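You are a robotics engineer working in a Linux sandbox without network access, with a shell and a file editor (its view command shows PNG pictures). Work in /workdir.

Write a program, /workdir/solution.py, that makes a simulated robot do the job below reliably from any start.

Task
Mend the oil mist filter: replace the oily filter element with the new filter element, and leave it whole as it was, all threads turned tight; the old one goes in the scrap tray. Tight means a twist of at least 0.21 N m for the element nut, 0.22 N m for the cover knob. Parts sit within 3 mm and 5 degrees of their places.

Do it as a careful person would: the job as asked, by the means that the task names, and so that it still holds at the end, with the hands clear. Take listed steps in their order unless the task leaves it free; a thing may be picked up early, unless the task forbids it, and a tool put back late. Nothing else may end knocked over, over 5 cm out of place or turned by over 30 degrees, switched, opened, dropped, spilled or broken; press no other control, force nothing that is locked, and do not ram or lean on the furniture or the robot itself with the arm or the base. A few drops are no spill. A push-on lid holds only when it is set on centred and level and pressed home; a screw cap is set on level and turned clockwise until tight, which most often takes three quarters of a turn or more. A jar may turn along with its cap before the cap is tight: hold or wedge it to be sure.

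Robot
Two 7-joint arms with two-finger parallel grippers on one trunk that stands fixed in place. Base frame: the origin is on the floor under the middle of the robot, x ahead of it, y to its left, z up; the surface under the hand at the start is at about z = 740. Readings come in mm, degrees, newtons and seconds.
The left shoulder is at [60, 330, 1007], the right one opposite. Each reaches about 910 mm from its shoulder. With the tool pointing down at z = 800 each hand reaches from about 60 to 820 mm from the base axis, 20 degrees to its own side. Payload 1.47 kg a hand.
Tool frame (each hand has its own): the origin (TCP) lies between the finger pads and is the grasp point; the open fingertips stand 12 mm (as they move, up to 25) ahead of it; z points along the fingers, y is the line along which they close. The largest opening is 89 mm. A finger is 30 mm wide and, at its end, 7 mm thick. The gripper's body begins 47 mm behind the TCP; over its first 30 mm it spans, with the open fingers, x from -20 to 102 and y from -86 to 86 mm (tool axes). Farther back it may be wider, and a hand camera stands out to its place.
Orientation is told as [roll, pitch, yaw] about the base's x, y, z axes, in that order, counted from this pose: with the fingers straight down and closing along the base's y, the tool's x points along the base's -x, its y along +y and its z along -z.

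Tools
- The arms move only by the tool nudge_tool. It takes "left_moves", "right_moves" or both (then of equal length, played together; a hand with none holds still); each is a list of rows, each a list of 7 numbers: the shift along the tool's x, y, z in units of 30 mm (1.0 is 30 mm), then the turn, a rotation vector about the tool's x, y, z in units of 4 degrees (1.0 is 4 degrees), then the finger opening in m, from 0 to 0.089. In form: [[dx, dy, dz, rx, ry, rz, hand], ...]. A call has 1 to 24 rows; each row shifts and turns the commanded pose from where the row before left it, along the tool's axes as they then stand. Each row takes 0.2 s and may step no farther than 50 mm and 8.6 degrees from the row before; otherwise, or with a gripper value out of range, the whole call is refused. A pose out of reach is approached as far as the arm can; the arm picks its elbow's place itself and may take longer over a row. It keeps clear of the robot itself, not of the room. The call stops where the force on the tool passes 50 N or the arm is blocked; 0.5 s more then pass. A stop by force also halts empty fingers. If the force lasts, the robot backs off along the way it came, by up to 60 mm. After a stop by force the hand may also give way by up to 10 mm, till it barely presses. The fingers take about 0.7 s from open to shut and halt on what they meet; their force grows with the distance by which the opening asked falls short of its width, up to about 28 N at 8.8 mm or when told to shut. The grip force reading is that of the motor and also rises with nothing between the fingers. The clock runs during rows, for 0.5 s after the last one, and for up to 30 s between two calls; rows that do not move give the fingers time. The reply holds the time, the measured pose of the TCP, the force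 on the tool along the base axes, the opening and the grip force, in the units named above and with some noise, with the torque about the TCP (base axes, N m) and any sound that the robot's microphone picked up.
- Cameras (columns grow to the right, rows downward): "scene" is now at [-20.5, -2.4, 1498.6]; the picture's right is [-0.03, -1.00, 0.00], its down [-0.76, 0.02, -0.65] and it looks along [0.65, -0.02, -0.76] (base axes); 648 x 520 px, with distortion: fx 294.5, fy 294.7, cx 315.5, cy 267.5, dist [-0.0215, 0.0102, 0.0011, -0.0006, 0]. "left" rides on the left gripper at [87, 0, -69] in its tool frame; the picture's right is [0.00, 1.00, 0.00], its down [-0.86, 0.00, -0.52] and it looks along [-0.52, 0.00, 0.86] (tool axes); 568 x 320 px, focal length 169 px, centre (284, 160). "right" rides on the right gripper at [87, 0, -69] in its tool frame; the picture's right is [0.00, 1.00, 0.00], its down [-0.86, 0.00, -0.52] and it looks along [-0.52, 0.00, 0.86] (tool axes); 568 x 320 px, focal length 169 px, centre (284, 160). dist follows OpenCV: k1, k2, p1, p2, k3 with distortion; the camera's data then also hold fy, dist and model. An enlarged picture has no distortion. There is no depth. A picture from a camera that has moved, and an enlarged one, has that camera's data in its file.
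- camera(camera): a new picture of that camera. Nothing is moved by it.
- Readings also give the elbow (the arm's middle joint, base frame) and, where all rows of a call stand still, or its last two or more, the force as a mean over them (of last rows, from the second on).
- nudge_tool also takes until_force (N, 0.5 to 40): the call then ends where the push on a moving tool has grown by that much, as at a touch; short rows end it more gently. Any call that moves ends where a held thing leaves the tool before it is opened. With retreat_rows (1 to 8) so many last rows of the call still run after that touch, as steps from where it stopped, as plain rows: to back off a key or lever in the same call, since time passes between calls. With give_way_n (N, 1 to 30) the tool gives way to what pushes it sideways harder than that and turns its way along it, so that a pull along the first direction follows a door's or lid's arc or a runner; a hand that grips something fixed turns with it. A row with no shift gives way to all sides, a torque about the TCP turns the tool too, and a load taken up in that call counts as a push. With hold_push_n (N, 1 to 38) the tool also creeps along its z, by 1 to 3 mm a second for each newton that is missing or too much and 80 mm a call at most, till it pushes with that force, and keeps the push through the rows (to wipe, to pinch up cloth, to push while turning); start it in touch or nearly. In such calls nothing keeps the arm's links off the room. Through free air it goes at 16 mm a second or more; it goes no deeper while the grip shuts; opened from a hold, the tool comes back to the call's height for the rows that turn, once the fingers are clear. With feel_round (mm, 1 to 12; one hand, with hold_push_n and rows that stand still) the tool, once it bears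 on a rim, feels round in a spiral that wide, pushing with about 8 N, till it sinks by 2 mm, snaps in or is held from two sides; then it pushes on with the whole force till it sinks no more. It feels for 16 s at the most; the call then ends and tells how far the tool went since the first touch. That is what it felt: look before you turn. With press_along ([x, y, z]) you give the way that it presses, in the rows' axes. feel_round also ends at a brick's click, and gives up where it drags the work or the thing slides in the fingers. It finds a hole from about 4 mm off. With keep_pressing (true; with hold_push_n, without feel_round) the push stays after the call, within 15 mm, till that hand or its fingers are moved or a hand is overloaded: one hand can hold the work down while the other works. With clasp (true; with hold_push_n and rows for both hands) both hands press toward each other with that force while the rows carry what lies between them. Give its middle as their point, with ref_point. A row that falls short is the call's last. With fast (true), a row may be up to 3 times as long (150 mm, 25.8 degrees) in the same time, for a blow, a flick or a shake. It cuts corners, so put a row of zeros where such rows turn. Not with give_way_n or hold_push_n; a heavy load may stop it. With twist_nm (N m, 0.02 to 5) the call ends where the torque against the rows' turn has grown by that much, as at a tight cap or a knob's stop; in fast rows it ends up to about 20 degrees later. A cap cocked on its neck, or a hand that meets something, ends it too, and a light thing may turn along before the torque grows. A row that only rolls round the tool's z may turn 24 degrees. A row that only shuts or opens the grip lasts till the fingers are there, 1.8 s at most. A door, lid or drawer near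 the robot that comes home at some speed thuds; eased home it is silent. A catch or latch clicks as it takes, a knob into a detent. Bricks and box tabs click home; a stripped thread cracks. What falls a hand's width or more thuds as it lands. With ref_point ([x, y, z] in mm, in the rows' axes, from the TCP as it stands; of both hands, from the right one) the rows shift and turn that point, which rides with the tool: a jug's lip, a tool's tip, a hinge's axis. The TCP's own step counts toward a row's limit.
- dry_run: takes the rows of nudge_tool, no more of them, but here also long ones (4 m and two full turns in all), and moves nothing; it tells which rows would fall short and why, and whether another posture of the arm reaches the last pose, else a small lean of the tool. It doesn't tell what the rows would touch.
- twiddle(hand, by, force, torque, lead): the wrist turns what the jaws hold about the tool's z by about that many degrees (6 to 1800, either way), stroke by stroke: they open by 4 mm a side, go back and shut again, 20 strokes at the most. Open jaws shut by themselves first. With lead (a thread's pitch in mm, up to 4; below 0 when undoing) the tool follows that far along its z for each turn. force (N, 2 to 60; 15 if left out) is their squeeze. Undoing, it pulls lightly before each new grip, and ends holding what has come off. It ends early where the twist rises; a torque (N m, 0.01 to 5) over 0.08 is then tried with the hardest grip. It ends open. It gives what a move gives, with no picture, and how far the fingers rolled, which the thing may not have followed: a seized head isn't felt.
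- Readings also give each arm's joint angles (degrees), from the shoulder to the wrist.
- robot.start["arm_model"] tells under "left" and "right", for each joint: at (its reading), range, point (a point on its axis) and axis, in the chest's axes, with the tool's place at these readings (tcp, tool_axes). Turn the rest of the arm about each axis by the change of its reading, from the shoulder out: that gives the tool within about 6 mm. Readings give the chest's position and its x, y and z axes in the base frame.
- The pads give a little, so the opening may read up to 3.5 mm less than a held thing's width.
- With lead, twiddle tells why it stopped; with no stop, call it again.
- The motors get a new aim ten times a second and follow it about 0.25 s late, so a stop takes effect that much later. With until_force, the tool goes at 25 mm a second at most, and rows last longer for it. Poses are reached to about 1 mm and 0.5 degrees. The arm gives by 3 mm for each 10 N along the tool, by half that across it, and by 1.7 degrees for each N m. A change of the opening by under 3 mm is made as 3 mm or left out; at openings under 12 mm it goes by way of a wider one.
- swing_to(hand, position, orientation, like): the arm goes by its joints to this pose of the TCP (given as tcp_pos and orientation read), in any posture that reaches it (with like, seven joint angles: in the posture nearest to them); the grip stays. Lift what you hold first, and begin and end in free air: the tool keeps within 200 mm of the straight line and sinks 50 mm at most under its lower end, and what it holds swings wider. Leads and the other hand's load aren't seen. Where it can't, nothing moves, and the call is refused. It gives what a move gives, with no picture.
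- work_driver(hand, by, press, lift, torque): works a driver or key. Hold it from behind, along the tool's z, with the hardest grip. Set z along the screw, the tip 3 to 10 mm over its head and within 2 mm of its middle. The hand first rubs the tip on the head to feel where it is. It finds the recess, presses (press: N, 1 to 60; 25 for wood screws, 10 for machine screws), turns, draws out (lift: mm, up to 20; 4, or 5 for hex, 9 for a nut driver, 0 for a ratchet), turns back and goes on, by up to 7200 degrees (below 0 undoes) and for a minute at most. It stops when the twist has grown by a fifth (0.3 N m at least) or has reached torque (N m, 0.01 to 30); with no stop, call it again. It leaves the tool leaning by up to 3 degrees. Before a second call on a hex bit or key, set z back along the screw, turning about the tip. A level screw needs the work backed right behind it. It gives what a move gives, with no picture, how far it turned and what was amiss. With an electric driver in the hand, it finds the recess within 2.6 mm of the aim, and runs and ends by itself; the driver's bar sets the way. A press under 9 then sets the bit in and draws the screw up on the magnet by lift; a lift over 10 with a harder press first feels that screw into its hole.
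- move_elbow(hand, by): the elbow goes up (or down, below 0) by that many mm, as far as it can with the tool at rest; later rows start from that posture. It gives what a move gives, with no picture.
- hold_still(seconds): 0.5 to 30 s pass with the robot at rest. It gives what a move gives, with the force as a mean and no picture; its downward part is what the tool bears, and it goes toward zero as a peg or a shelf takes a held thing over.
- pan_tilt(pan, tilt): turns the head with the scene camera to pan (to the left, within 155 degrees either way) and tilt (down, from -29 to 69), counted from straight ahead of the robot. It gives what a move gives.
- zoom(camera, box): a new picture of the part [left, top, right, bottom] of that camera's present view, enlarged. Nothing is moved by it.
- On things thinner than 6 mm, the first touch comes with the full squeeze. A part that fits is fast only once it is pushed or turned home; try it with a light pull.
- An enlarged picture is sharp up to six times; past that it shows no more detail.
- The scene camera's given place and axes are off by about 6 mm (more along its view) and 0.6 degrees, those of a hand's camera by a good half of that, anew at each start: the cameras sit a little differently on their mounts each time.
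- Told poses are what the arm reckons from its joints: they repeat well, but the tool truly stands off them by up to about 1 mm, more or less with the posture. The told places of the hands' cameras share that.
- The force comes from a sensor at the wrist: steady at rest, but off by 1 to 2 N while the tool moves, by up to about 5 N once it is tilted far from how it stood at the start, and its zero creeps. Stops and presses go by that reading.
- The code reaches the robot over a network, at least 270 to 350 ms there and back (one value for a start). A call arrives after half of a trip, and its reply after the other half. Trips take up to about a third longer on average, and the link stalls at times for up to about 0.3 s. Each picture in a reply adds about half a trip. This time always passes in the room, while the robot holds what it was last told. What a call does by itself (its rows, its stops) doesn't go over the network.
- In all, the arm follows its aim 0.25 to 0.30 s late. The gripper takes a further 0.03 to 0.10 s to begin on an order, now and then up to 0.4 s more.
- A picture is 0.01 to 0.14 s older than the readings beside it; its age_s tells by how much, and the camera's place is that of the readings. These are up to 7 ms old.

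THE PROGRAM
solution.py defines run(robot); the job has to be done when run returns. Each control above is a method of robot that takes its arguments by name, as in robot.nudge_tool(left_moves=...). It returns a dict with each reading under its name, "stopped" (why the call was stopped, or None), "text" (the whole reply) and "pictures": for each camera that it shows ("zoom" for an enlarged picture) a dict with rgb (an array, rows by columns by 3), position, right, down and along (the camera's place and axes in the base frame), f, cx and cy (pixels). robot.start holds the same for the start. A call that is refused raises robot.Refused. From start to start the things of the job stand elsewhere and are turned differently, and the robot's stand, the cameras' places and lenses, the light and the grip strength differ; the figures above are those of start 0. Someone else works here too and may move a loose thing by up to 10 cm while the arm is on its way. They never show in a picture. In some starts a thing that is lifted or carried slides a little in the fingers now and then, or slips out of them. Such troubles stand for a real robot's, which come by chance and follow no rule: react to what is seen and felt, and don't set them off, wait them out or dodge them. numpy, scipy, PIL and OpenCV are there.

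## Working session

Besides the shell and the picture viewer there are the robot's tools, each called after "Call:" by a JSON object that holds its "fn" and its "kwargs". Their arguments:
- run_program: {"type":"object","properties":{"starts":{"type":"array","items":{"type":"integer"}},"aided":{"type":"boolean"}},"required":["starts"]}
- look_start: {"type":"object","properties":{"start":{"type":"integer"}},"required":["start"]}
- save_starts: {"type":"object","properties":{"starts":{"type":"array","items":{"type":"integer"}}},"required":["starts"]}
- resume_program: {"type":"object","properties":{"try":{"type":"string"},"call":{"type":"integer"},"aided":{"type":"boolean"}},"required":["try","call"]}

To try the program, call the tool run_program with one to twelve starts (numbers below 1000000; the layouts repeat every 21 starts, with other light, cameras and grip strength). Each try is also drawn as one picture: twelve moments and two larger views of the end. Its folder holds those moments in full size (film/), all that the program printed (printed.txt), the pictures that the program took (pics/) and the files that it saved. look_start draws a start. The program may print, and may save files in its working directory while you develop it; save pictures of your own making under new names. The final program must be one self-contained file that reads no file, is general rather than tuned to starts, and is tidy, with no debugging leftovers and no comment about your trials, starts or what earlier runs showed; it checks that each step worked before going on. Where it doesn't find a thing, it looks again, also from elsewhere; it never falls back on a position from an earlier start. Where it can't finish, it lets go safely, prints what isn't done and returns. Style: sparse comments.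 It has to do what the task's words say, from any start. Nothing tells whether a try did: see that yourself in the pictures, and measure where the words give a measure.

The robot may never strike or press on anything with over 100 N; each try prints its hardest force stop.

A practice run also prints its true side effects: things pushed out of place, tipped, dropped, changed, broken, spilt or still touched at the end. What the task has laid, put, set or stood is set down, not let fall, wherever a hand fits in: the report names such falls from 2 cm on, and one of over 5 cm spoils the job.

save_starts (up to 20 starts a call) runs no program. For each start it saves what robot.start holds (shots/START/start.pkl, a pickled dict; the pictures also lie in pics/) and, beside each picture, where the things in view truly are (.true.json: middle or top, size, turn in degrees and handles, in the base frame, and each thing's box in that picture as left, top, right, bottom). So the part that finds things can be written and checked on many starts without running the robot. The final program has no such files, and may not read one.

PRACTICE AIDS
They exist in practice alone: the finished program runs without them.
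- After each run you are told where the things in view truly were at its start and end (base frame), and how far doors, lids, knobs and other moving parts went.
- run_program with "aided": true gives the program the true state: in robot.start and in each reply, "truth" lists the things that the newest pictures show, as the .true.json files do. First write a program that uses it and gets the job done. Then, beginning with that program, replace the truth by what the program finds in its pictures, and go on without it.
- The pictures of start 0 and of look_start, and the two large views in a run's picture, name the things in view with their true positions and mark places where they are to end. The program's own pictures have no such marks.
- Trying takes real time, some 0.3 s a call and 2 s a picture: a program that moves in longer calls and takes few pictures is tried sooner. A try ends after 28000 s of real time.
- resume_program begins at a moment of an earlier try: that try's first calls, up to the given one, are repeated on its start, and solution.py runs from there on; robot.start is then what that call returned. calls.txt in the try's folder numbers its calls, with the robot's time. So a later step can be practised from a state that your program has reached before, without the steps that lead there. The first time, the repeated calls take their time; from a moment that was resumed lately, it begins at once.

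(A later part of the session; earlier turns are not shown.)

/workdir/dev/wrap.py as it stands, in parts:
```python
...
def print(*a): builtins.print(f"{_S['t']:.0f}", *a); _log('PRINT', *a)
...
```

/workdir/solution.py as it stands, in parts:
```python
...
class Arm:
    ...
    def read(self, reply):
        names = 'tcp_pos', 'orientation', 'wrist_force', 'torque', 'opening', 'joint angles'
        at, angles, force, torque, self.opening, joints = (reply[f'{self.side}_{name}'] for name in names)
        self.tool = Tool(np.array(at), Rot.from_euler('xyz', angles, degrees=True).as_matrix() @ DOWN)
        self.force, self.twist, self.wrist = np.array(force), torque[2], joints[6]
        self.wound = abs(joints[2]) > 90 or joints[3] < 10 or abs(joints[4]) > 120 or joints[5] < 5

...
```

Call:
{"fn": "run_program", "kwargs": {"starts": [63018,105001,105002,105003,105006,105007,105011,105012,105014,105015,105018,105019]}}

```text
start 63018: the program ran to its end; ended at 961 s after 459 calls; force stops 0; side effects: none; picture: runs/036_start63018/film.png
truly, at the start (base frame, mm): new filter element middle [808.0, 174.0, 780.0], turned -155.0 degrees; pressure disc middle [690.0, 230.0, 866.0], turned -90.0 degrees; filter cover middle [690.0, 230.0, 850.0], turned -90.0 degrees; element nut middle [690.0, 230.0, 878.0], turned -90.0 degrees; cover knob middle [690.0, 230.0, 908.0], turned -90.0 degrees; oily filter element middle [690.0, 230.0, 832.0], turned -90.0 degrees; scrap top [635.0, -40.0, 754.0], turned -90.0 degrees; scrap tray middle [635.0, -40.0, 767.0], turned -90.0 degrees
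truly, at the end (base frame, mm): new filter element middle [689.0, 230.0, 832.0], turned -153.0 degrees; pressure disc middle [689.0, 229.0, 866.0], turned -92.0 degrees; filter cover middle [689.0, 230.0, 850.0], turned -90.0 degrees; element nut middle [689.0, 230.0, 878.0], turned 52.0 degrees; cover knob middle [689.0, 230.0, 908.0], turned 108.0 degrees; oily filter element middle [635.0, -40.0, 784.0], turned -113.0 degrees; scrap top [635.0, -40.0, 754.0], turned -90.0 degrees
element nut: it slipped out of the fingers
The filter is mended. Tightened: element nut 0.27 N m, cover knob 0.42 N m.

start 105001: the program ran to its end; ended at 984 s after 465 calls; force stops 0; side effects: none; picture: runs/036_start105001/film.png
truly, at the start (base frame, mm): new filter element middle [732.0, 23.0, 780.0], turned -171.0 degrees; pressure disc middle [590.0, 180.0, 866.0], turned -90.0 degrees; filter cover middle [590.0, 180.0, 850.0], turned -90.0 degrees; element nut middle [590.0, 180.0, 878.0], turned -90.0 degrees; cover knob middle [590.0, 180.0, 908.0], turned -90.0 degrees; oily filter element middle [590.0, 180.0, 832.0], turned -90.0 degrees; scrap top [535.0, -90.0, 754.0], turned -90.0 degrees; scrap tray middle [535.0, -90.0, 767.0], turned -90.0 degrees
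truly, at the end (base frame, mm): new filter element middle [589.0, 180.0, 832.0], turned -163.0 degrees; pressure disc middle [589.0, 181.0, 866.0], turned -91.0 degrees; filter cover middle [588.0, 181.0, 850.0], turned -90.0 degrees; element nut middle [589.0, 181.0, 878.0], turned 22.0 degrees; cover knob middle [589.0, 181.0, 908.0], turned 112.0 degrees; oily filter element middle [534.0, -88.0, 784.0], turned 170.0 degrees; scrap top [535.0, -90.0, 754.0], turned -90.0 degrees
The filter is mended. Tightened: element nut 0.30 N m, cover knob 0.33 N m.

start 105002: the program ran to its end; ended at 888 s after 420 calls; force stops 0; side effects: none; picture: runs/036_start105002/film.png
truly, at the start (base frame, mm): new filter element middle [765.0, -29.0, 780.0], turned 76.0 degrees; pressure disc middle [640.0, 130.0, 866.0], turned -90.0 degrees; filter cover middle [640.0, 130.0, 850.0], turned -90.0 degrees; element nut middle [640.0, 130.0, 878.0], turned -90.0 degrees; cover knob middle [640.0, 130.0, 908.0], turned -90.0 degrees; oily filter element middle [640.0, 130.0, 832.0], turned -90.0 degrees; scrap top [585.0, -140.0, 754.0], turned -90.0 degrees; scrap tray middle [585.0, -140.0, 767.0], turned -90.0 degrees
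truly, at the end (base frame, mm): new filter element middle [640.0, 130.0, 832.0], turned 57.0 degrees; pressure disc middle [640.0, 131.0, 866.0], turned -90.0 degrees; filter cover middle [639.0, 130.0, 850.0], turned -90.0 degrees; element nut middle [640.0, 130.0, 878.0], turned 31.0 degrees; cover knob middle [640.0, 130.0, 908.0], turned 108.0 degrees; oily filter element middle [584.0, -139.0, 784.0], turned -52.0 degrees; scrap top [585.0, -140.0, 754.0], turned -90.0 degrees
The filter is mended. Tightened: element nut 0.30 N m, cover knob 0.31 N m.

start 105003: the program ran to its end; ended at 915 s after 439 calls; force stops 0; side effects: none; picture: runs/036_start105003/film.png
truly, at the start (base frame, mm): new filter element middle [731.0, -13.0, 780.0], turned 150.0 degrees; pressure disc middle [590.0, 180.0, 866.0], turned -90.0 degrees; filter cover middle [590.0, 180.0, 850.0], turned -90.0 degrees; element nut middle [590.0, 180.0, 878.0], turned -90.0 degrees; cover knob middle [590.0, 180.0, 908.0], turned -90.0 degrees; oily filter element middle [590.0, 180.0, 832.0], turned -90.0 degrees; scrap top [535.0, -90.0, 754.0], turned -90.0 degrees; scrap tray middle [535.0, -90.0, 767.0], turned -90.0 degrees
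truly, at the end (base frame, mm): new filter element middle [590.0, 180.0, 832.0], turned 160.0 degrees; pressure disc middle [590.0, 180.0, 866.0], turned -97.0 degrees; filter cover middle [589.0, 180.0, 850.0], turned -90.0 degrees; element nut middle [590.0, 180.0, 878.0], turned 19.0 degrees; cover knob middle [590.0, 180.0, 908.0], turned 114.0 degrees; oily filter element middle [537.0, -89.0, 784.0], turned -130.0 degrees; scrap top [535.0, -90.0, 754.0], turned -90.0 degrees
The filter is mended. Tightened: element nut 0.27 N m, cover knob 0.30 N m.

start 105006: the program ran to its end; ended at 901 s after 422 calls; force stops 0; side effects: none; picture: runs/036_start105006/film.png
truly, at the start (base frame, mm): new filter element middle [679.0, 34.0, 780.0], turned -26.0 degrees; pressure disc middle [590.0, 180.0, 866.0], turned -90.0 degrees; filter cover middle [590.0, 180.0, 850.0], turned -90.0 degrees; element nut middle [590.0, 180.0, 878.0], turned -90.0 degrees; cover knob middle [590.0, 180.0, 908.0], turned -90.0 degrees; oily filter element middle [590.0, 180.0, 832.0], turned -90.0 degrees; scrap top [535.0, -90.0, 754.0], turned -90.0 degrees; scrap tray middle [535.0, -90.0, 767.0], turned -90.0 degrees; mist filter housing middle [590.0, 180.0, 828.0], turned -90.0 degrees
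truly, at the end (base frame, mm): new filter element middle [590.0, 180.0, 832.0], turned -16.0 degrees; pressure disc middle [589.0, 179.0, 866.0], turned -90.0 degrees; filter cover middle [589.0, 180.0, 850.0], turned -90.0 degrees; element nut middle [589.0, 180.0, 878.0], turned 98.0 degrees; cover knob middle [589.0, 180.0, 908.0], turned 108.0 degrees; oily filter element middle [535.0, -88.0, 784.0], turned 169.0 degrees; scrap top [535.0, -90.0, 754.0], turned -90.0 degrees
The filter is mended. Tightened: element nut 0.33 N m, cover knob 0.36 N m.

start 105007: the program ran to its end; ended at 933 s after 426 calls; force stops 0; side effects: none; picture: runs/036_start105007/film.png
truly, at the start (base frame, mm): new filter element middle [729.0, -124.0, 780.0], turned 20.0 degrees; pressure disc middle [590.0, 80.0, 866.0], turned -90.0 degrees; filter cover middle [590.0, 80.0, 850.0], turned -90.0 degrees; element nut middle [590.0, 80.0, 878.0], turned -90.0 degrees; cover knob middle [590.0, 80.0, 908.0], turned -90.0 degrees; oily filter element middle [590.0, 80.0, 832.0], turned -90.0 degrees; scrap top [539.0, -106.0, 754.0], turned -73.0 degrees; scrap tray middle [539.0, -106.0, 767.0], turned -73.0 degrees
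truly, at the end (base frame, mm): new filter element middle [590.0, 82.0, 832.0], turned -1.0 degrees; pressure disc middle [590.0, 82.0, 866.0], turned -89.0 degrees; filter cover middle [589.0, 81.0, 850.0], turned -90.0 degrees; element nut middle [590.0, 81.0, 878.0], turned -11.0 degrees; cover knob middle [590.0, 81.0, 908.0], turned 105.0 degrees; oily filter element middle [539.0, -104.0, 784.0], turned 179.0 degrees; scrap top [539.0, -105.0, 754.0], turned -73.0 degrees
The filter is mended. Tightened: element nut 0.26 N m, cover knob 0.43 N m.

start 105011: the program ran to its end; ended at 1013 s after 479 calls; force stops 0; side effects: none; picture: runs/036_start105011/film.png
truly, at the start (base frame, mm): new filter element middle [777.0, -41.0, 780.0], turned 18.0 degrees; pressure disc middle [640.0, 130.0, 866.0], turned -90.0 degrees; filter cover middle [640.0, 130.0, 850.0], turned -90.0 degrees; element nut middle [640.0, 130.0, 878.0], turned -90.0 degrees; cover knob middle [640.0, 130.0, 908.0], turned -90.0 degrees; oily filter element middle [640.0, 130.0, 832.0], turned -90.0 degrees; scrap top [585.0, -140.0, 754.0], turned -90.0 degrees; mist filter housing middle [640.0, 130.0, 828.0], turned -90.0 degrees; scrap tray middle [585.0, -140.0, 767.0], turned -90.0 degrees
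truly, at the end (base frame, mm): new filter element middle [639.0, 131.0, 832.0], turned -1.0 degrees; pressure disc middle [638.0, 131.0, 866.0], turned -90.0 degrees; filter cover middle [638.0, 131.0, 850.0], turned -89.0 degrees; element nut middle [639.0, 131.0, 878.0], turned 19.0 degrees; cover knob middle [639.0, 131.0, 908.0], turned 99.0 degrees; oily filter element middle [584.0, -138.0, 784.0], turned -51.0 degrees; scrap top [585.0, -140.0, 754.0], turned -90.0 degrees
The filter is mended. Tightened: element nut 0.29 N m, cover knob 0.34 N m.

start 105012: the program ran to its end; ended at 932 s after 440 calls; force stops 0; side effects: none; picture: runs/036_start105012/film.png
truly, at the start (base frame, mm): new filter element middle [776.0, -28.0, 780.0], turned 13.0 degrees; pressure disc middle [640.0, 130.0, 866.0], turned -90.0 degrees; filter cover middle [640.0, 130.0, 850.0], turned -90.0 degrees; element nut middle [640.0, 130.0, 878.0], turned -90.0 degrees; cover knob middle [640.0, 130.0, 908.0], turned -90.0 degrees; oily filter element middle [640.0, 130.0, 832.0], turned -90.0 degrees; scrap top [585.0, -140.0, 754.0], turned -90.0 degrees
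truly, at the end (base frame, mm): new filter element middle [639.0, 130.0, 832.0], turned -6.0 degrees; pressure disc middle [639.0, 130.0, 866.0], turned -90.0 degrees; filter cover middle [639.0, 130.0, 850.0], turned -91.0 degrees; element nut middle [639.0, 130.0, 878.0], turned -98.0 degrees; cover knob middle [639.0, 130.0, 908.0], turned 103.0 degrees; oily filter element middle [584.0, -138.0, 784.0], turned -51.0 degrees; scrap top [585.0, -140.0, 754.0], turned -90.0 degrees
The filter is mended. Tightened: element nut 0.25 N m, cover knob 0.32 N m.

start 105014: the program ran to its end; ended at 881 s after 424 calls; force stops 0; side effects: none; picture: runs/036_start105014/film.png
truly, at the start (base frame, mm): new filter element middle [662.0, 0.0, 780.0], turned 12.0 degrees; pressure disc middle [640.0, 130.0, 866.0], turned -90.0 degrees; filter cover middle [640.0, 130.0, 850.0], turned -90.0 degrees; element nut middle [640.0, 130.0, 878.0], turned -90.0 degrees; cover knob middle [640.0, 130.0, 908.0], turned -90.0 degrees; oily filter element middle [640.0, 130.0, 832.0], turned -90.0 degrees; scrap top [585.0, -140.0, 754.0], turned -90.0 degrees
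truly, at the end (base frame, mm): new filter element middle [639.0, 130.0, 832.0], turned 21.0 degrees; pressure disc middle [639.0, 129.0, 866.0], turned -90.0 degrees; filter cover middle [640.0, 130.0, 850.0], turned -90.0 degrees; element nut middle [640.0, 130.0, 878.0], turned -118.0 degrees; cover knob middle [640.0, 130.0, 908.0], turned 102.0 degrees; oily filter element middle [585.0, -140.0, 784.0], turned -52.0 degrees; scrap top [585.0, -140.0, 754.0], turned -90.0 degrees
The filter is mended. Tightened: element nut 0.30 N m, cover knob 0.44 N m.

start 105015: the program ran to its end; ended at 888 s after 425 calls; force stops 0; side effects: none; picture: runs/036_start105015/film.png
truly, at the start (base frame, mm): new filter element middle [728.0, -3.0, 780.0], turned 134.0 degrees; pressure disc middle [640.0, 130.0, 866.0], turned -90.0 degrees; filter cover middle [640.0, 130.0, 850.0], turned -90.0 degrees; element nut middle [640.0, 130.0, 878.0], turned -90.0 degrees; cover knob middle [640.0, 130.0, 908.0], turned -90.0 degrees; oily filter element middle [640.0, 130.0, 832.0], turned -90.0 degrees; scrap top [585.0, -140.0, 754.0], turned -90.0 degrees
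truly, at the end (base frame, mm): new filter element middle [639.0, 130.0, 832.0], turned 141.0 degrees; pressure disc middle [639.0, 129.0, 866.0], turned -90.0 degrees; filter cover middle [639.0, 130.0, 850.0], turned -90.0 degrees; element nut middle [639.0, 130.0, 878.0], turned 13.0 degrees; cover knob middle [639.0, 130.0, 908.0], turned 107.0 degrees; oily filter element middle [584.0, -139.0, 784.0], turned -53.0 degrees; scrap top [585.0, -140.0, 754.0], turned -90.0 degrees
The filter is mended. Tightened: element nut 0.29 N m, cover knob 0.33 N m.

start 105018: the program ran to its end; ended at 901 s after 423 calls; force stops 0; side effects: none; picture: runs/036_start105018/film.png
truly, at the start (base frame, mm): new filter element middle [808.0, 174.0, 780.0], turned -155.0 degrees; pressure disc middle [690.0, 230.0, 866.0], turned -90.0 degrees; filter cover middle [690.0, 230.0, 850.0], turned -90.0 degrees; element nut middle [690.0, 230.0, 878.0], turned -90.0 degrees; cover knob middle [690.0, 230.0, 908.0], turned -90.0 degrees; oily filter element middle [690.0, 230.0, 832.0], turned -90.0 degrees; scrap top [635.0, -40.0, 754.0], turned -90.0 degrees
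truly, at the end (base frame, mm): new filter element middle [690.0, 231.0, 832.0], turned -175.0 degrees; pressure disc middle [691.0, 230.0, 866.0], turned -90.0 degrees; filter cover middle [689.0, 230.0, 850.0], turned -91.0 degrees; element nut middle [690.0, 230.0, 878.0], turned 45.0 degrees; cover knob middle [690.0, 230.0, 908.0], turned 93.0 degrees; oily filter element middle [637.0, -39.0, 784.0], turned -113.0 degrees; scrap top [635.0, -40.0, 754.0], turned -90.0 degrees
The filter is mended. Tightened: element nut 0.27 N m, cover knob 0.32 N m.

start 105019: the program ran to its end; ended at 1004 s after 458 calls; force stops 0; side effects: none; picture: runs/036_start105019/film.png
truly, at the start (base frame, mm): new filter element middle [749.0, -76.0, 780.0], turned -84.0 degrees; pressure disc middle [640.0, 130.0, 866.0], turned -90.0 degrees; filter cover middle [640.0, 130.0, 850.0], turned -90.0 degrees; element nut middle [640.0, 130.0, 878.0], turned -90.0 degrees; cover knob middle [640.0, 130.0, 908.0], turned -90.0 degrees; oily filter element middle [640.0, 130.0, 832.0], turned -90.0 degrees; scrap top [585.0, -140.0, 754.0], turned -90.0 degrees; scrap tray middle [585.0, -140.0, 767.0], turned -90.0 degrees
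truly, at the end (base frame, mm): new filter element middle [639.0, 131.0, 832.0], turned -98.0 degrees; pressure disc middle [639.0, 131.0, 866.0], turned -85.0 degrees; filter cover middle [638.0, 131.0, 850.0], turned -91.0 degrees; element nut middle [639.0, 131.0, 878.0], turned 109.0 degrees; cover knob middle [639.0, 131.0, 908.0], turned 90.0 degrees; oily filter element middle [583.0, -138.0, 784.0], turned -53.0 degrees; scrap top [585.0, -140.0, 754.0], turned -90.0 degrees
element nut: it slipped out of the fingers
The filter is mended. Tightened: element nut 0.29 N m, cover knob 0.35 N m.
```

View /workdir/runs/036_start63018/film.png

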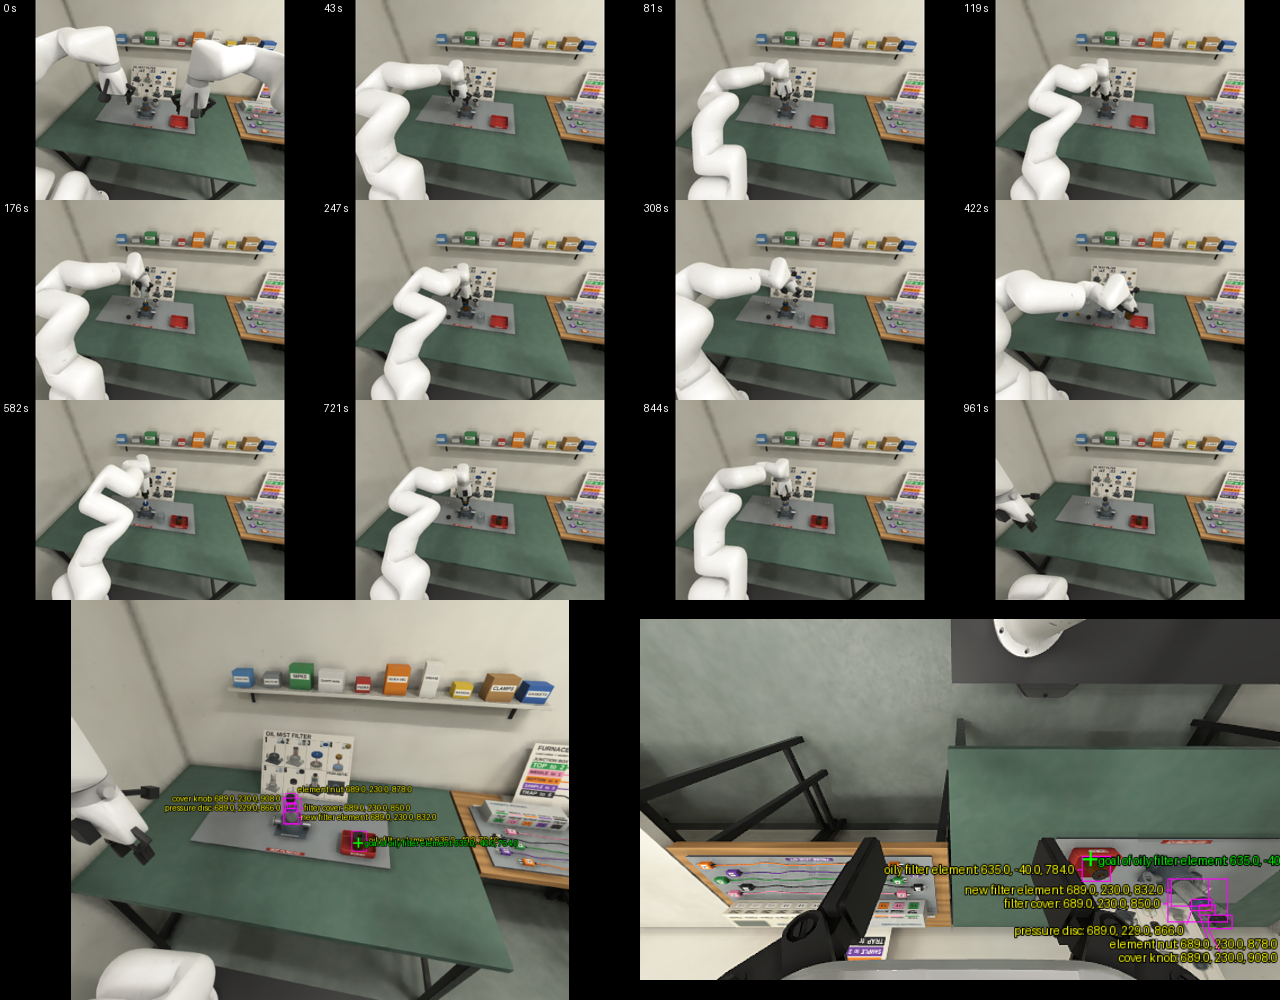

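```bash
cd /workdir; md5sum solution.py
```

```text
4e28a726bdd48cabdbb74f60214654b1  solution.py
```

Call:
{"fn": "run_program", "kwargs": {"starts": [126000,126004,126005,126008,126009,126010,126013,126016,126017,126020,126039,126028]}}

```text
start 126000: the program ran to its end; ended at 890 s after 427 calls; force stops 0; side effects: none; picture: runs/037_start126000/film.png
truly, at the start (base frame, mm): new filter element middle [687.0, -18.0, 780.0], turned 30.0 degrees; pressure disc middle [590.0, 180.0, 866.0], turned -90.0 degrees; filter cover middle [590.0, 180.0, 850.0], turned -90.0 degrees; element nut middle [590.0, 180.0, 878.0], turned -90.0 degrees; cover knob middle [590.0, 180.0, 908.0], turned -90.0 degrees; oily filter element middle [590.0, 180.0, 832.0], turned -90.0 degrees; scrap top [535.0, -90.0, 754.0], turned -90.0 degrees; mist filter housing middle [590.0, 180.0, 828.0], turned -90.0 degrees; mist filter kit board middle [620.0, 180.0, 749.0], turned -90.0 degrees; scrap tray middle [535.0, -90.0, 767.0], turned -90.0 degrees
truly, at the end (base frame, mm): new filter element middle [589.0, 180.0, 832.0], turned 43.0 degrees; pressure disc middle [590.0, 181.0, 866.0], turned -91.0 degrees; filter cover middle [589.0, 180.0, 850.0], turned -91.0 degrees; element nut middle [590.0, 180.0, 878.0], turned 22.0 degrees; cover knob middle [590.0, 180.0, 908.0], turned 110.0 degrees; oily filter element middle [538.0, -89.0, 784.0], turned -130.0 degrees; scrap top [535.0, -90.0, 754.0], turned -90.0 degrees
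The filter is mended. Tightened: element nut 0.31 N m, cover knob 0.33 N m.

start 126004: the program ran to its end; ended at 905 s after 413 calls; force stops 0; side effects: none; picture: runs/037_start126004/film.png
truly, at the start (base frame, mm): new filter element middle [808.0, -9.0, 780.0], turned 155.0 degrees; pressure disc middle [690.0, 130.0, 866.0], turned -90.0 degrees; filter cover middle [690.0, 130.0, 850.0], turned -90.0 degrees; element nut middle [690.0, 130.0, 878.0], turned -90.0 degrees; cover knob middle [690.0, 130.0, 908.0], turned -90.0 degrees; oily filter element middle [690.0, 130.0, 832.0], turned -90.0 degrees; scrap top [635.0, -140.0, 754.0], turned -90.0 degrees
truly, at the end (base frame, mm): new filter element middle [690.0, 131.0, 832.0], turned 136.0 degrees; pressure disc middle [690.0, 131.0, 866.0], turned -96.0 degrees; filter cover middle [689.0, 131.0, 850.0], turned -90.0 degrees; element nut middle [690.0, 130.0, 878.0], turned -4.0 degrees; cover knob middle [690.0, 130.0, 908.0], turned 108.0 degrees; oily filter element middle [635.0, -138.0, 784.0], turned -139.0 degrees; scrap top [635.0, -140.0, 754.0], turned -90.0 degrees
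The filter is mended. Tightened: element nut 0.30 N m, cover knob 0.31 N m.

start 126005: the program ran to its end; ended at 949 s after 439 calls; force stops 0; side effects: none; picture: runs/037_start126005/film.png
truly, at the start (base frame, mm): new filter element middle [691.0, 147.0, 780.0], turned -95.0 degrees; pressure disc middle [590.0, 180.0, 866.0], turned -90.0 degrees; filter cover middle [590.0, 180.0, 850.0], turned -90.0 degrees; element nut middle [590.0, 180.0, 878.0], turned -90.0 degrees; cover knob middle [590.0, 180.0, 908.0], turned -90.0 degrees; oily filter element middle [590.0, 180.0, 832.0], turned -90.0 degrees; scrap top [535.0, -90.0, 754.0], turned -90.0 degrees; mist filter housing middle [590.0, 180.0, 828.0], turned -90.0 degrees; scrap tray middle [535.0, -90.0, 767.0], turned -90.0 degrees
truly, at the end (base frame, mm): new filter element middle [589.0, 180.0, 832.0], turned -95.0 degrees; pressure disc middle [589.0, 180.0, 866.0], turned -90.0 degrees; filter cover middle [589.0, 180.0, 850.0], turned -90.0 degrees; element nut middle [590.0, 180.0, 878.0], turned 165.0 degrees; cover knob middle [590.0, 180.0, 908.0], turned 104.0 degrees; oily filter element middle [533.0, -90.0, 784.0], turned -131.0 degrees; scrap top [535.0, -90.0, 754.0], turned -90.0 degrees
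The filter is mended. Tightened: element nut 0.26 N m, cover knob 0.35 N m.

start 126008: the program ran to its end; ended at 935 s after 438 calls; force stops 0; side effects: none; picture: runs/037_start126008/film.png
truly, at the start (base frame, mm): new filter element middle [815.0, -27.0, 780.0], turned 41.0 degrees; pressure disc middle [690.0, 180.0, 866.0], turned -90.0 degrees; filter cover middle [690.0, 180.0, 850.0], turned -90.0 degrees; element nut middle [690.0, 180.0, 878.0], turned -90.0 degrees; cover knob middle [690.0, 180.0, 908.0], turned -90.0 degrees; oily filter element middle [690.0, 180.0, 832.0], turned -90.0 degrees; scrap top [646.0, 16.0, 754.0], turned 25.0 degrees; scrap tray middle [646.0, 16.0, 767.0], turned 25.0 degrees
truly, at the end (base frame, mm): new filter element middle [690.0, 179.0, 832.0], turned 68.0 degrees; pressure disc middle [690.0, 179.0, 866.0], turned -91.0 degrees; filter cover middle [689.0, 179.0, 850.0], turned -90.0 degrees; element nut middle [690.0, 180.0, 878.0], turned 137.0 degrees; cover knob middle [690.0, 180.0, 908.0], turned 103.0 degrees; oily filter element middle [646.0, 15.0, 784.0], turned -105.0 degrees; scrap top [646.0, 16.0, 754.0], turned 25.0 degrees
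The filter is mended. Tightened: element nut 0.30 N m, cover knob 0.38 N m.

start 126009: the program ran to its end; ended at 941 s after 433 calls; force stops 0; side effects: none; picture: runs/037_start126009/film.png
truly, at the start (base frame, mm): new filter element middle [725.0, -49.0, 780.0], turned 8.0 degrees; pressure disc middle [590.0, 80.0, 866.0], turned -90.0 degrees; filter cover middle [590.0, 80.0, 850.0], turned -90.0 degrees; element nut middle [590.0, 80.0, 878.0], turned -90.0 degrees; cover knob middle [590.0, 80.0, 908.0], turned -90.0 degrees; oily filter element middle [590.0, 80.0, 832.0], turned -90.0 degrees; scrap top [544.0, -102.0, 754.0], turned -176.0 degrees; scrap tray middle [544.0, -102.0, 767.0], turned -176.0 degrees; mist filter housing middle [590.0, 80.0, 828.0], turned -90.0 degrees
truly, at the end (base frame, mm): new filter element middle [588.0, 81.0, 832.0], turned -18.0 degrees; pressure disc middle [589.0, 82.0, 866.0], turned -90.0 degrees; filter cover middle [588.0, 81.0, 850.0], turned -91.0 degrees; element nut middle [589.0, 81.0, 878.0], turned -101.0 degrees; cover knob middle [589.0, 81.0, 908.0], turned 107.0 degrees; oily filter element middle [543.0, -100.0, 784.0], turned 179.0 degrees; scrap top [543.0, -101.0, 754.0], turned -176.0 degrees
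The filter is mended. Tightened: element nut 0.31 N m, cover knob 0.34 N m.

start 126010: the program ran to its end; ended at 975 s after 443 calls; force stops 0; side effects: none; picture: runs/037_start126010/film.png
truly, at the start (base frame, mm): new filter element middle [691.0, -56.0, 780.0], turned -114.0 degrees; pressure disc middle [690.0, 80.0, 866.0], turned -90.0 degrees; filter cover middle [690.0, 80.0, 850.0], turned -90.0 degrees; element nut middle [690.0, 80.0, 878.0], turned -90.0 degrees; cover knob middle [690.0, 80.0, 908.0], turned -90.0 degrees; oily filter element middle [690.0, 80.0, 832.0], turned -90.0 degrees; scrap top [635.0, -190.0, 754.0], turned -90.0 degrees
truly, at the end (base frame, mm): new filter element middle [689.0, 80.0, 832.0], turned -121.0 degrees; pressure disc middle [689.0, 80.0, 866.0], turned -89.0 degrees; filter cover middle [688.0, 80.0, 850.0], turned -90.0 degrees; element nut middle [689.0, 80.0, 878.0], turned -26.0 degrees; cover knob middle [689.0, 80.0, 908.0], turned 106.0 degrees; oily filter element middle [634.0, -189.0, 784.0], turned -141.0 degrees; scrap top [635.0, -190.0, 754.0], turned -90.0 degrees
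The filter is mended. Tightened: element nut 0.27 N m, cover knob 0.33 N m.

start 126013: the program ran to its end; ended at 900 s after 425 calls; force stops 0; side effects: none; picture: runs/037_start126013/film.png
truly, at the start (base frame, mm): new filter element middle [845.0, 8.0, 780.0], turned 107.0 degrees; pressure disc middle [690.0, 180.0, 866.0], turned -90.0 degrees; filter cover middle [690.0, 180.0, 850.0], turned -90.0 degrees; element nut middle [690.0, 180.0, 878.0], turned -90.0 degrees; cover knob middle [690.0, 180.0, 908.0], turned -90.0 degrees; oily filter element middle [690.0, 180.0, 832.0], turned -90.0 degrees; scrap top [635.0, -90.0, 754.0], turned -90.0 degrees
truly, at the end (base frame, mm): new filter element middle [689.0, 181.0, 832.0], turned 86.0 degrees; pressure disc middle [689.0, 181.0, 866.0], turned -91.0 degrees; filter cover middle [689.0, 180.0, 850.0], turned -90.0 degrees; element nut middle [689.0, 181.0, 878.0], turned -25.0 degrees; cover knob middle [689.0, 181.0, 908.0], turned 106.0 degrees; oily filter element middle [633.0, -89.0, 784.0], turned -113.0 degrees; scrap top [635.0, -90.0, 754.0], turned -90.0 degrees
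The filter is mended. Tightened: element nut 0.25 N m, cover knob 0.36 N m.

start 126016: the program ran to its end; ended at 954 s after 429 calls; force stops 0; side effects: none; picture: runs/037_start126016/film.png
truly, at the start (base frame, mm): new filter element middle [790.0, 14.0, 780.0], turned 146.0 degrees; pressure disc middle [690.0, 180.0, 866.0], turned -90.0 degrees; filter cover middle [690.0, 180.0, 850.0], turned -90.0 degrees; element nut middle [690.0, 180.0, 878.0], turned -90.0 degrees; cover knob middle [690.0, 180.0, 908.0], turned -90.0 degrees; oily filter element middle [690.0, 180.0, 832.0], turned -90.0 degrees; scrap top [635.0, -90.0, 754.0], turned -90.0 degrees
truly, at the end (base frame, mm): new filter element middle [689.0, 180.0, 832.0], turned 132.0 degrees; pressure disc middle [690.0, 179.0, 866.0], turned -91.0 degrees; filter cover middle [690.0, 179.0, 850.0], turned -90.0 degrees; element nut middle [690.0, 180.0, 878.0], turned 2.0 degrees; cover knob middle [690.0, 180.0, 908.0], turned 104.0 degrees; oily filter element middle [633.0, -90.0, 784.0], turned -115.0 degrees; scrap top [635.0, -90.0, 754.0], turned -90.0 degrees
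The filter is mended. Tightened: element nut 0.27 N m, cover knob 0.36 N m.

start 126017: the program ran to its end; ended at 1010 s after 469 calls; force stops 0; side effects: none; picture: runs/037_start126017/film.png
truly, at the start (base frame, mm): new filter element middle [817.0, -60.0, 780.0], turned -133.0 degrees; pressure disc middle [690.0, 130.0, 866.0], turned -90.0 degrees; filter cover middle [690.0, 130.0, 850.0], turned -90.0 degrees; element nut middle [690.0, 130.0, 878.0], turned -90.0 degrees; cover knob middle [690.0, 130.0, 908.0], turned -90.0 degrees; oily filter element middle [690.0, 130.0, 832.0], turned -90.0 degrees; scrap top [635.0, -46.0, 754.0], turned -118.0 degrees
truly, at the end (base frame, mm): new filter element middle [689.0, 130.0, 832.0], turned -115.0 degrees; pressure disc middle [690.0, 130.0, 866.0], turned -90.0 degrees; filter cover middle [689.0, 130.0, 850.0], turned -91.0 degrees; element nut middle [690.0, 130.0, 878.0], turned -51.0 degrees; cover knob middle [690.0, 130.0, 908.0], turned 34.0 degrees; oily filter element middle [634.0, -45.0, 784.0], turned -105.0 degrees; scrap top [635.0, -46.0, 754.0], turned -118.0 degrees
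cover knob: the fingers did not close on it
The filter is mended. Tightened: element nut 0.27 N m, cover knob 0.33 N m.

start 126020: the program ran to its end; ended at 919 s after 426 calls; force stops 0; side effects: none; picture: runs/037_start126020/film.png
truly, at the start (base frame, mm): new filter element middle [739.0, 19.0, 780.0], turned -30.0 degrees; pressure disc middle [640.0, 130.0, 866.0], turned -90.0 degrees; filter cover middle [640.0, 130.0, 850.0], turned -90.0 degrees; element nut middle [640.0, 130.0, 878.0], turned -90.0 degrees; cover knob middle [640.0, 130.0, 908.0], turned -90.0 degrees; oily filter element middle [640.0, 130.0, 832.0], turned -90.0 degrees; scrap top [585.0, -140.0, 754.0], turned -90.0 degrees; scrap tray middle [585.0, -140.0, 767.0], turned -90.0 degrees
truly, at the end (base frame, mm): new filter element middle [639.0, 131.0, 832.0], turned -25.0 degrees; pressure disc middle [639.0, 131.0, 866.0], turned -90.0 degrees; filter cover middle [639.0, 130.0, 850.0], turned -90.0 degrees; element nut middle [640.0, 131.0, 878.0], turned 15.0 degrees; cover knob middle [640.0, 131.0, 908.0], turned 109.0 degrees; oily filter element middle [586.0, -138.0, 784.0], turned -52.0 degrees; scrap top [585.0, -140.0, 754.0], turned -90.0 degrees
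The filter is mended. Tightened: element nut 0.29 N m, cover knob 0.32 N m.

start 126039: the program ran to its end; ended at 913 s after 439 calls; force stops 0; side effects: none; picture: runs/037_start126039/film.png
truly, at the start (base frame, mm): new filter element middle [808.0, 174.0, 780.0], turned -155.0 degrees; pressure disc middle [690.0, 230.0, 866.0], turned -90.0 degrees; filter cover middle [690.0, 230.0, 850.0], turned -90.0 degrees; element nut middle [690.0, 230.0, 878.0], turned -90.0 degrees; cover knob middle [690.0, 230.0, 908.0], turned -90.0 degrees; oily filter element middle [690.0, 230.0, 832.0], turned -90.0 degrees; scrap top [635.0, -40.0, 754.0], turned -90.0 degrees
truly, at the end (base frame, mm): new filter element middle [689.0, 230.0, 832.0], turned -150.0 degrees; pressure disc middle [689.0, 230.0, 866.0], turned -90.0 degrees; filter cover middle [689.0, 230.0, 850.0], turned -90.0 degrees; element nut middle [689.0, 230.0, 878.0], turned -44.0 degrees; cover knob middle [689.0, 230.0, 908.0], turned 106.0 degrees; oily filter element middle [635.0, -39.0, 784.0], turned -114.0 degrees; scrap top [635.0, -40.0, 754.0], turned -90.0 degrees
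The filter is mended. Tightened: element nut 0.29 N m, cover knob 0.32 N m.

start 126028: the program ran to its end; ended at 889 s after 429 calls; force stops 0; side effects: none; picture: runs/037_start126028/film.png
truly, at the start (base frame, mm): new filter element middle [729.0, -124.0, 780.0], turned 20.0 degrees; pressure disc middle [590.0, 80.0, 866.0], turned -90.0 degrees; filter cover middle [590.0, 80.0, 850.0], turned -90.0 degrees; element nut middle [590.0, 80.0, 878.0], turned -90.0 degrees; cover knob middle [590.0, 80.0, 908.0], turned -90.0 degrees; oily filter element middle [590.0, 80.0, 832.0], turned -90.0 degrees; scrap top [539.0, -106.0, 754.0], turned -73.0 degrees; scrap tray middle [539.0, -106.0, 767.0], turned -73.0 degrees; mist filter housing middle [590.0, 80.0, 828.0], turned -90.0 degrees
truly, at the end (base frame, mm): new filter element middle [590.0, 82.0, 832.0], turned -1.0 degrees; pressure disc middle [591.0, 81.0, 866.0], turned -90.0 degrees; filter cover middle [590.0, 81.0, 850.0], turned -90.0 degrees; element nut middle [590.0, 81.0, 878.0], turned 11.0 degrees; cover knob middle [590.0, 81.0, 908.0], turned 113.0 degrees; oily filter element middle [540.0, -104.0, 784.0], turned 178.0 degrees; scrap top [539.0, -106.0, 754.0], turned -73.0 degrees
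The filter is mended. Tightened: element nut 0.25 N m, cover knob 0.30 N m.
```

```bash
cd /workdir && md5sum solution.py /tmp/solution_v3.py && wc -l solution.py && python3 -c "import ast;t=ast.parse(open('solution.py').read());print('parses; run defined:',any(isinstance(n,ast.FunctionDef) and n.name=='run' for n in t.body))" && echo '--- file access / truth use:' && (grep -nE "\bopen\(|pickle|np\.load|imread|imwrite|truth|\.json" solution.py || echo none) && echo '--- imports:' && grep -nE "^(import|from) " solution.py && echo '--- last runs:' && ls runs | tail -24
```

```text
4e28a726bdd48cabdbb74f60214654b1  solution.py
4e28a726bdd48cabdbb74f60214654b1  /tmp/solution_v3.py
1600 solution.py
parses; run defined: True
--- file access / truth use:
none
--- imports:
2:from collections import defaultdict, namedtuple
3:from contextlib import suppress
4:from functools import cache, cached_property
6:import cv2
7:import numpy as np
8:from scipy.optimize import least_squares
9:from scipy.spatial.transform import Rotation as Rot
--- last runs:
036_start105001
036_start105002
036_start105003
036_start105006
036_start105007
036_start105011
036_start105012
036_start105014
036_start105015
036_start105018
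036_start105019
036_start63018
037_start126000
037_start126004
037_start126005
037_start126008
037_start126009
037_start126010
037_start126013
037_start126016
037_start126017
037_start126020
037_start126028
037_start126039
```

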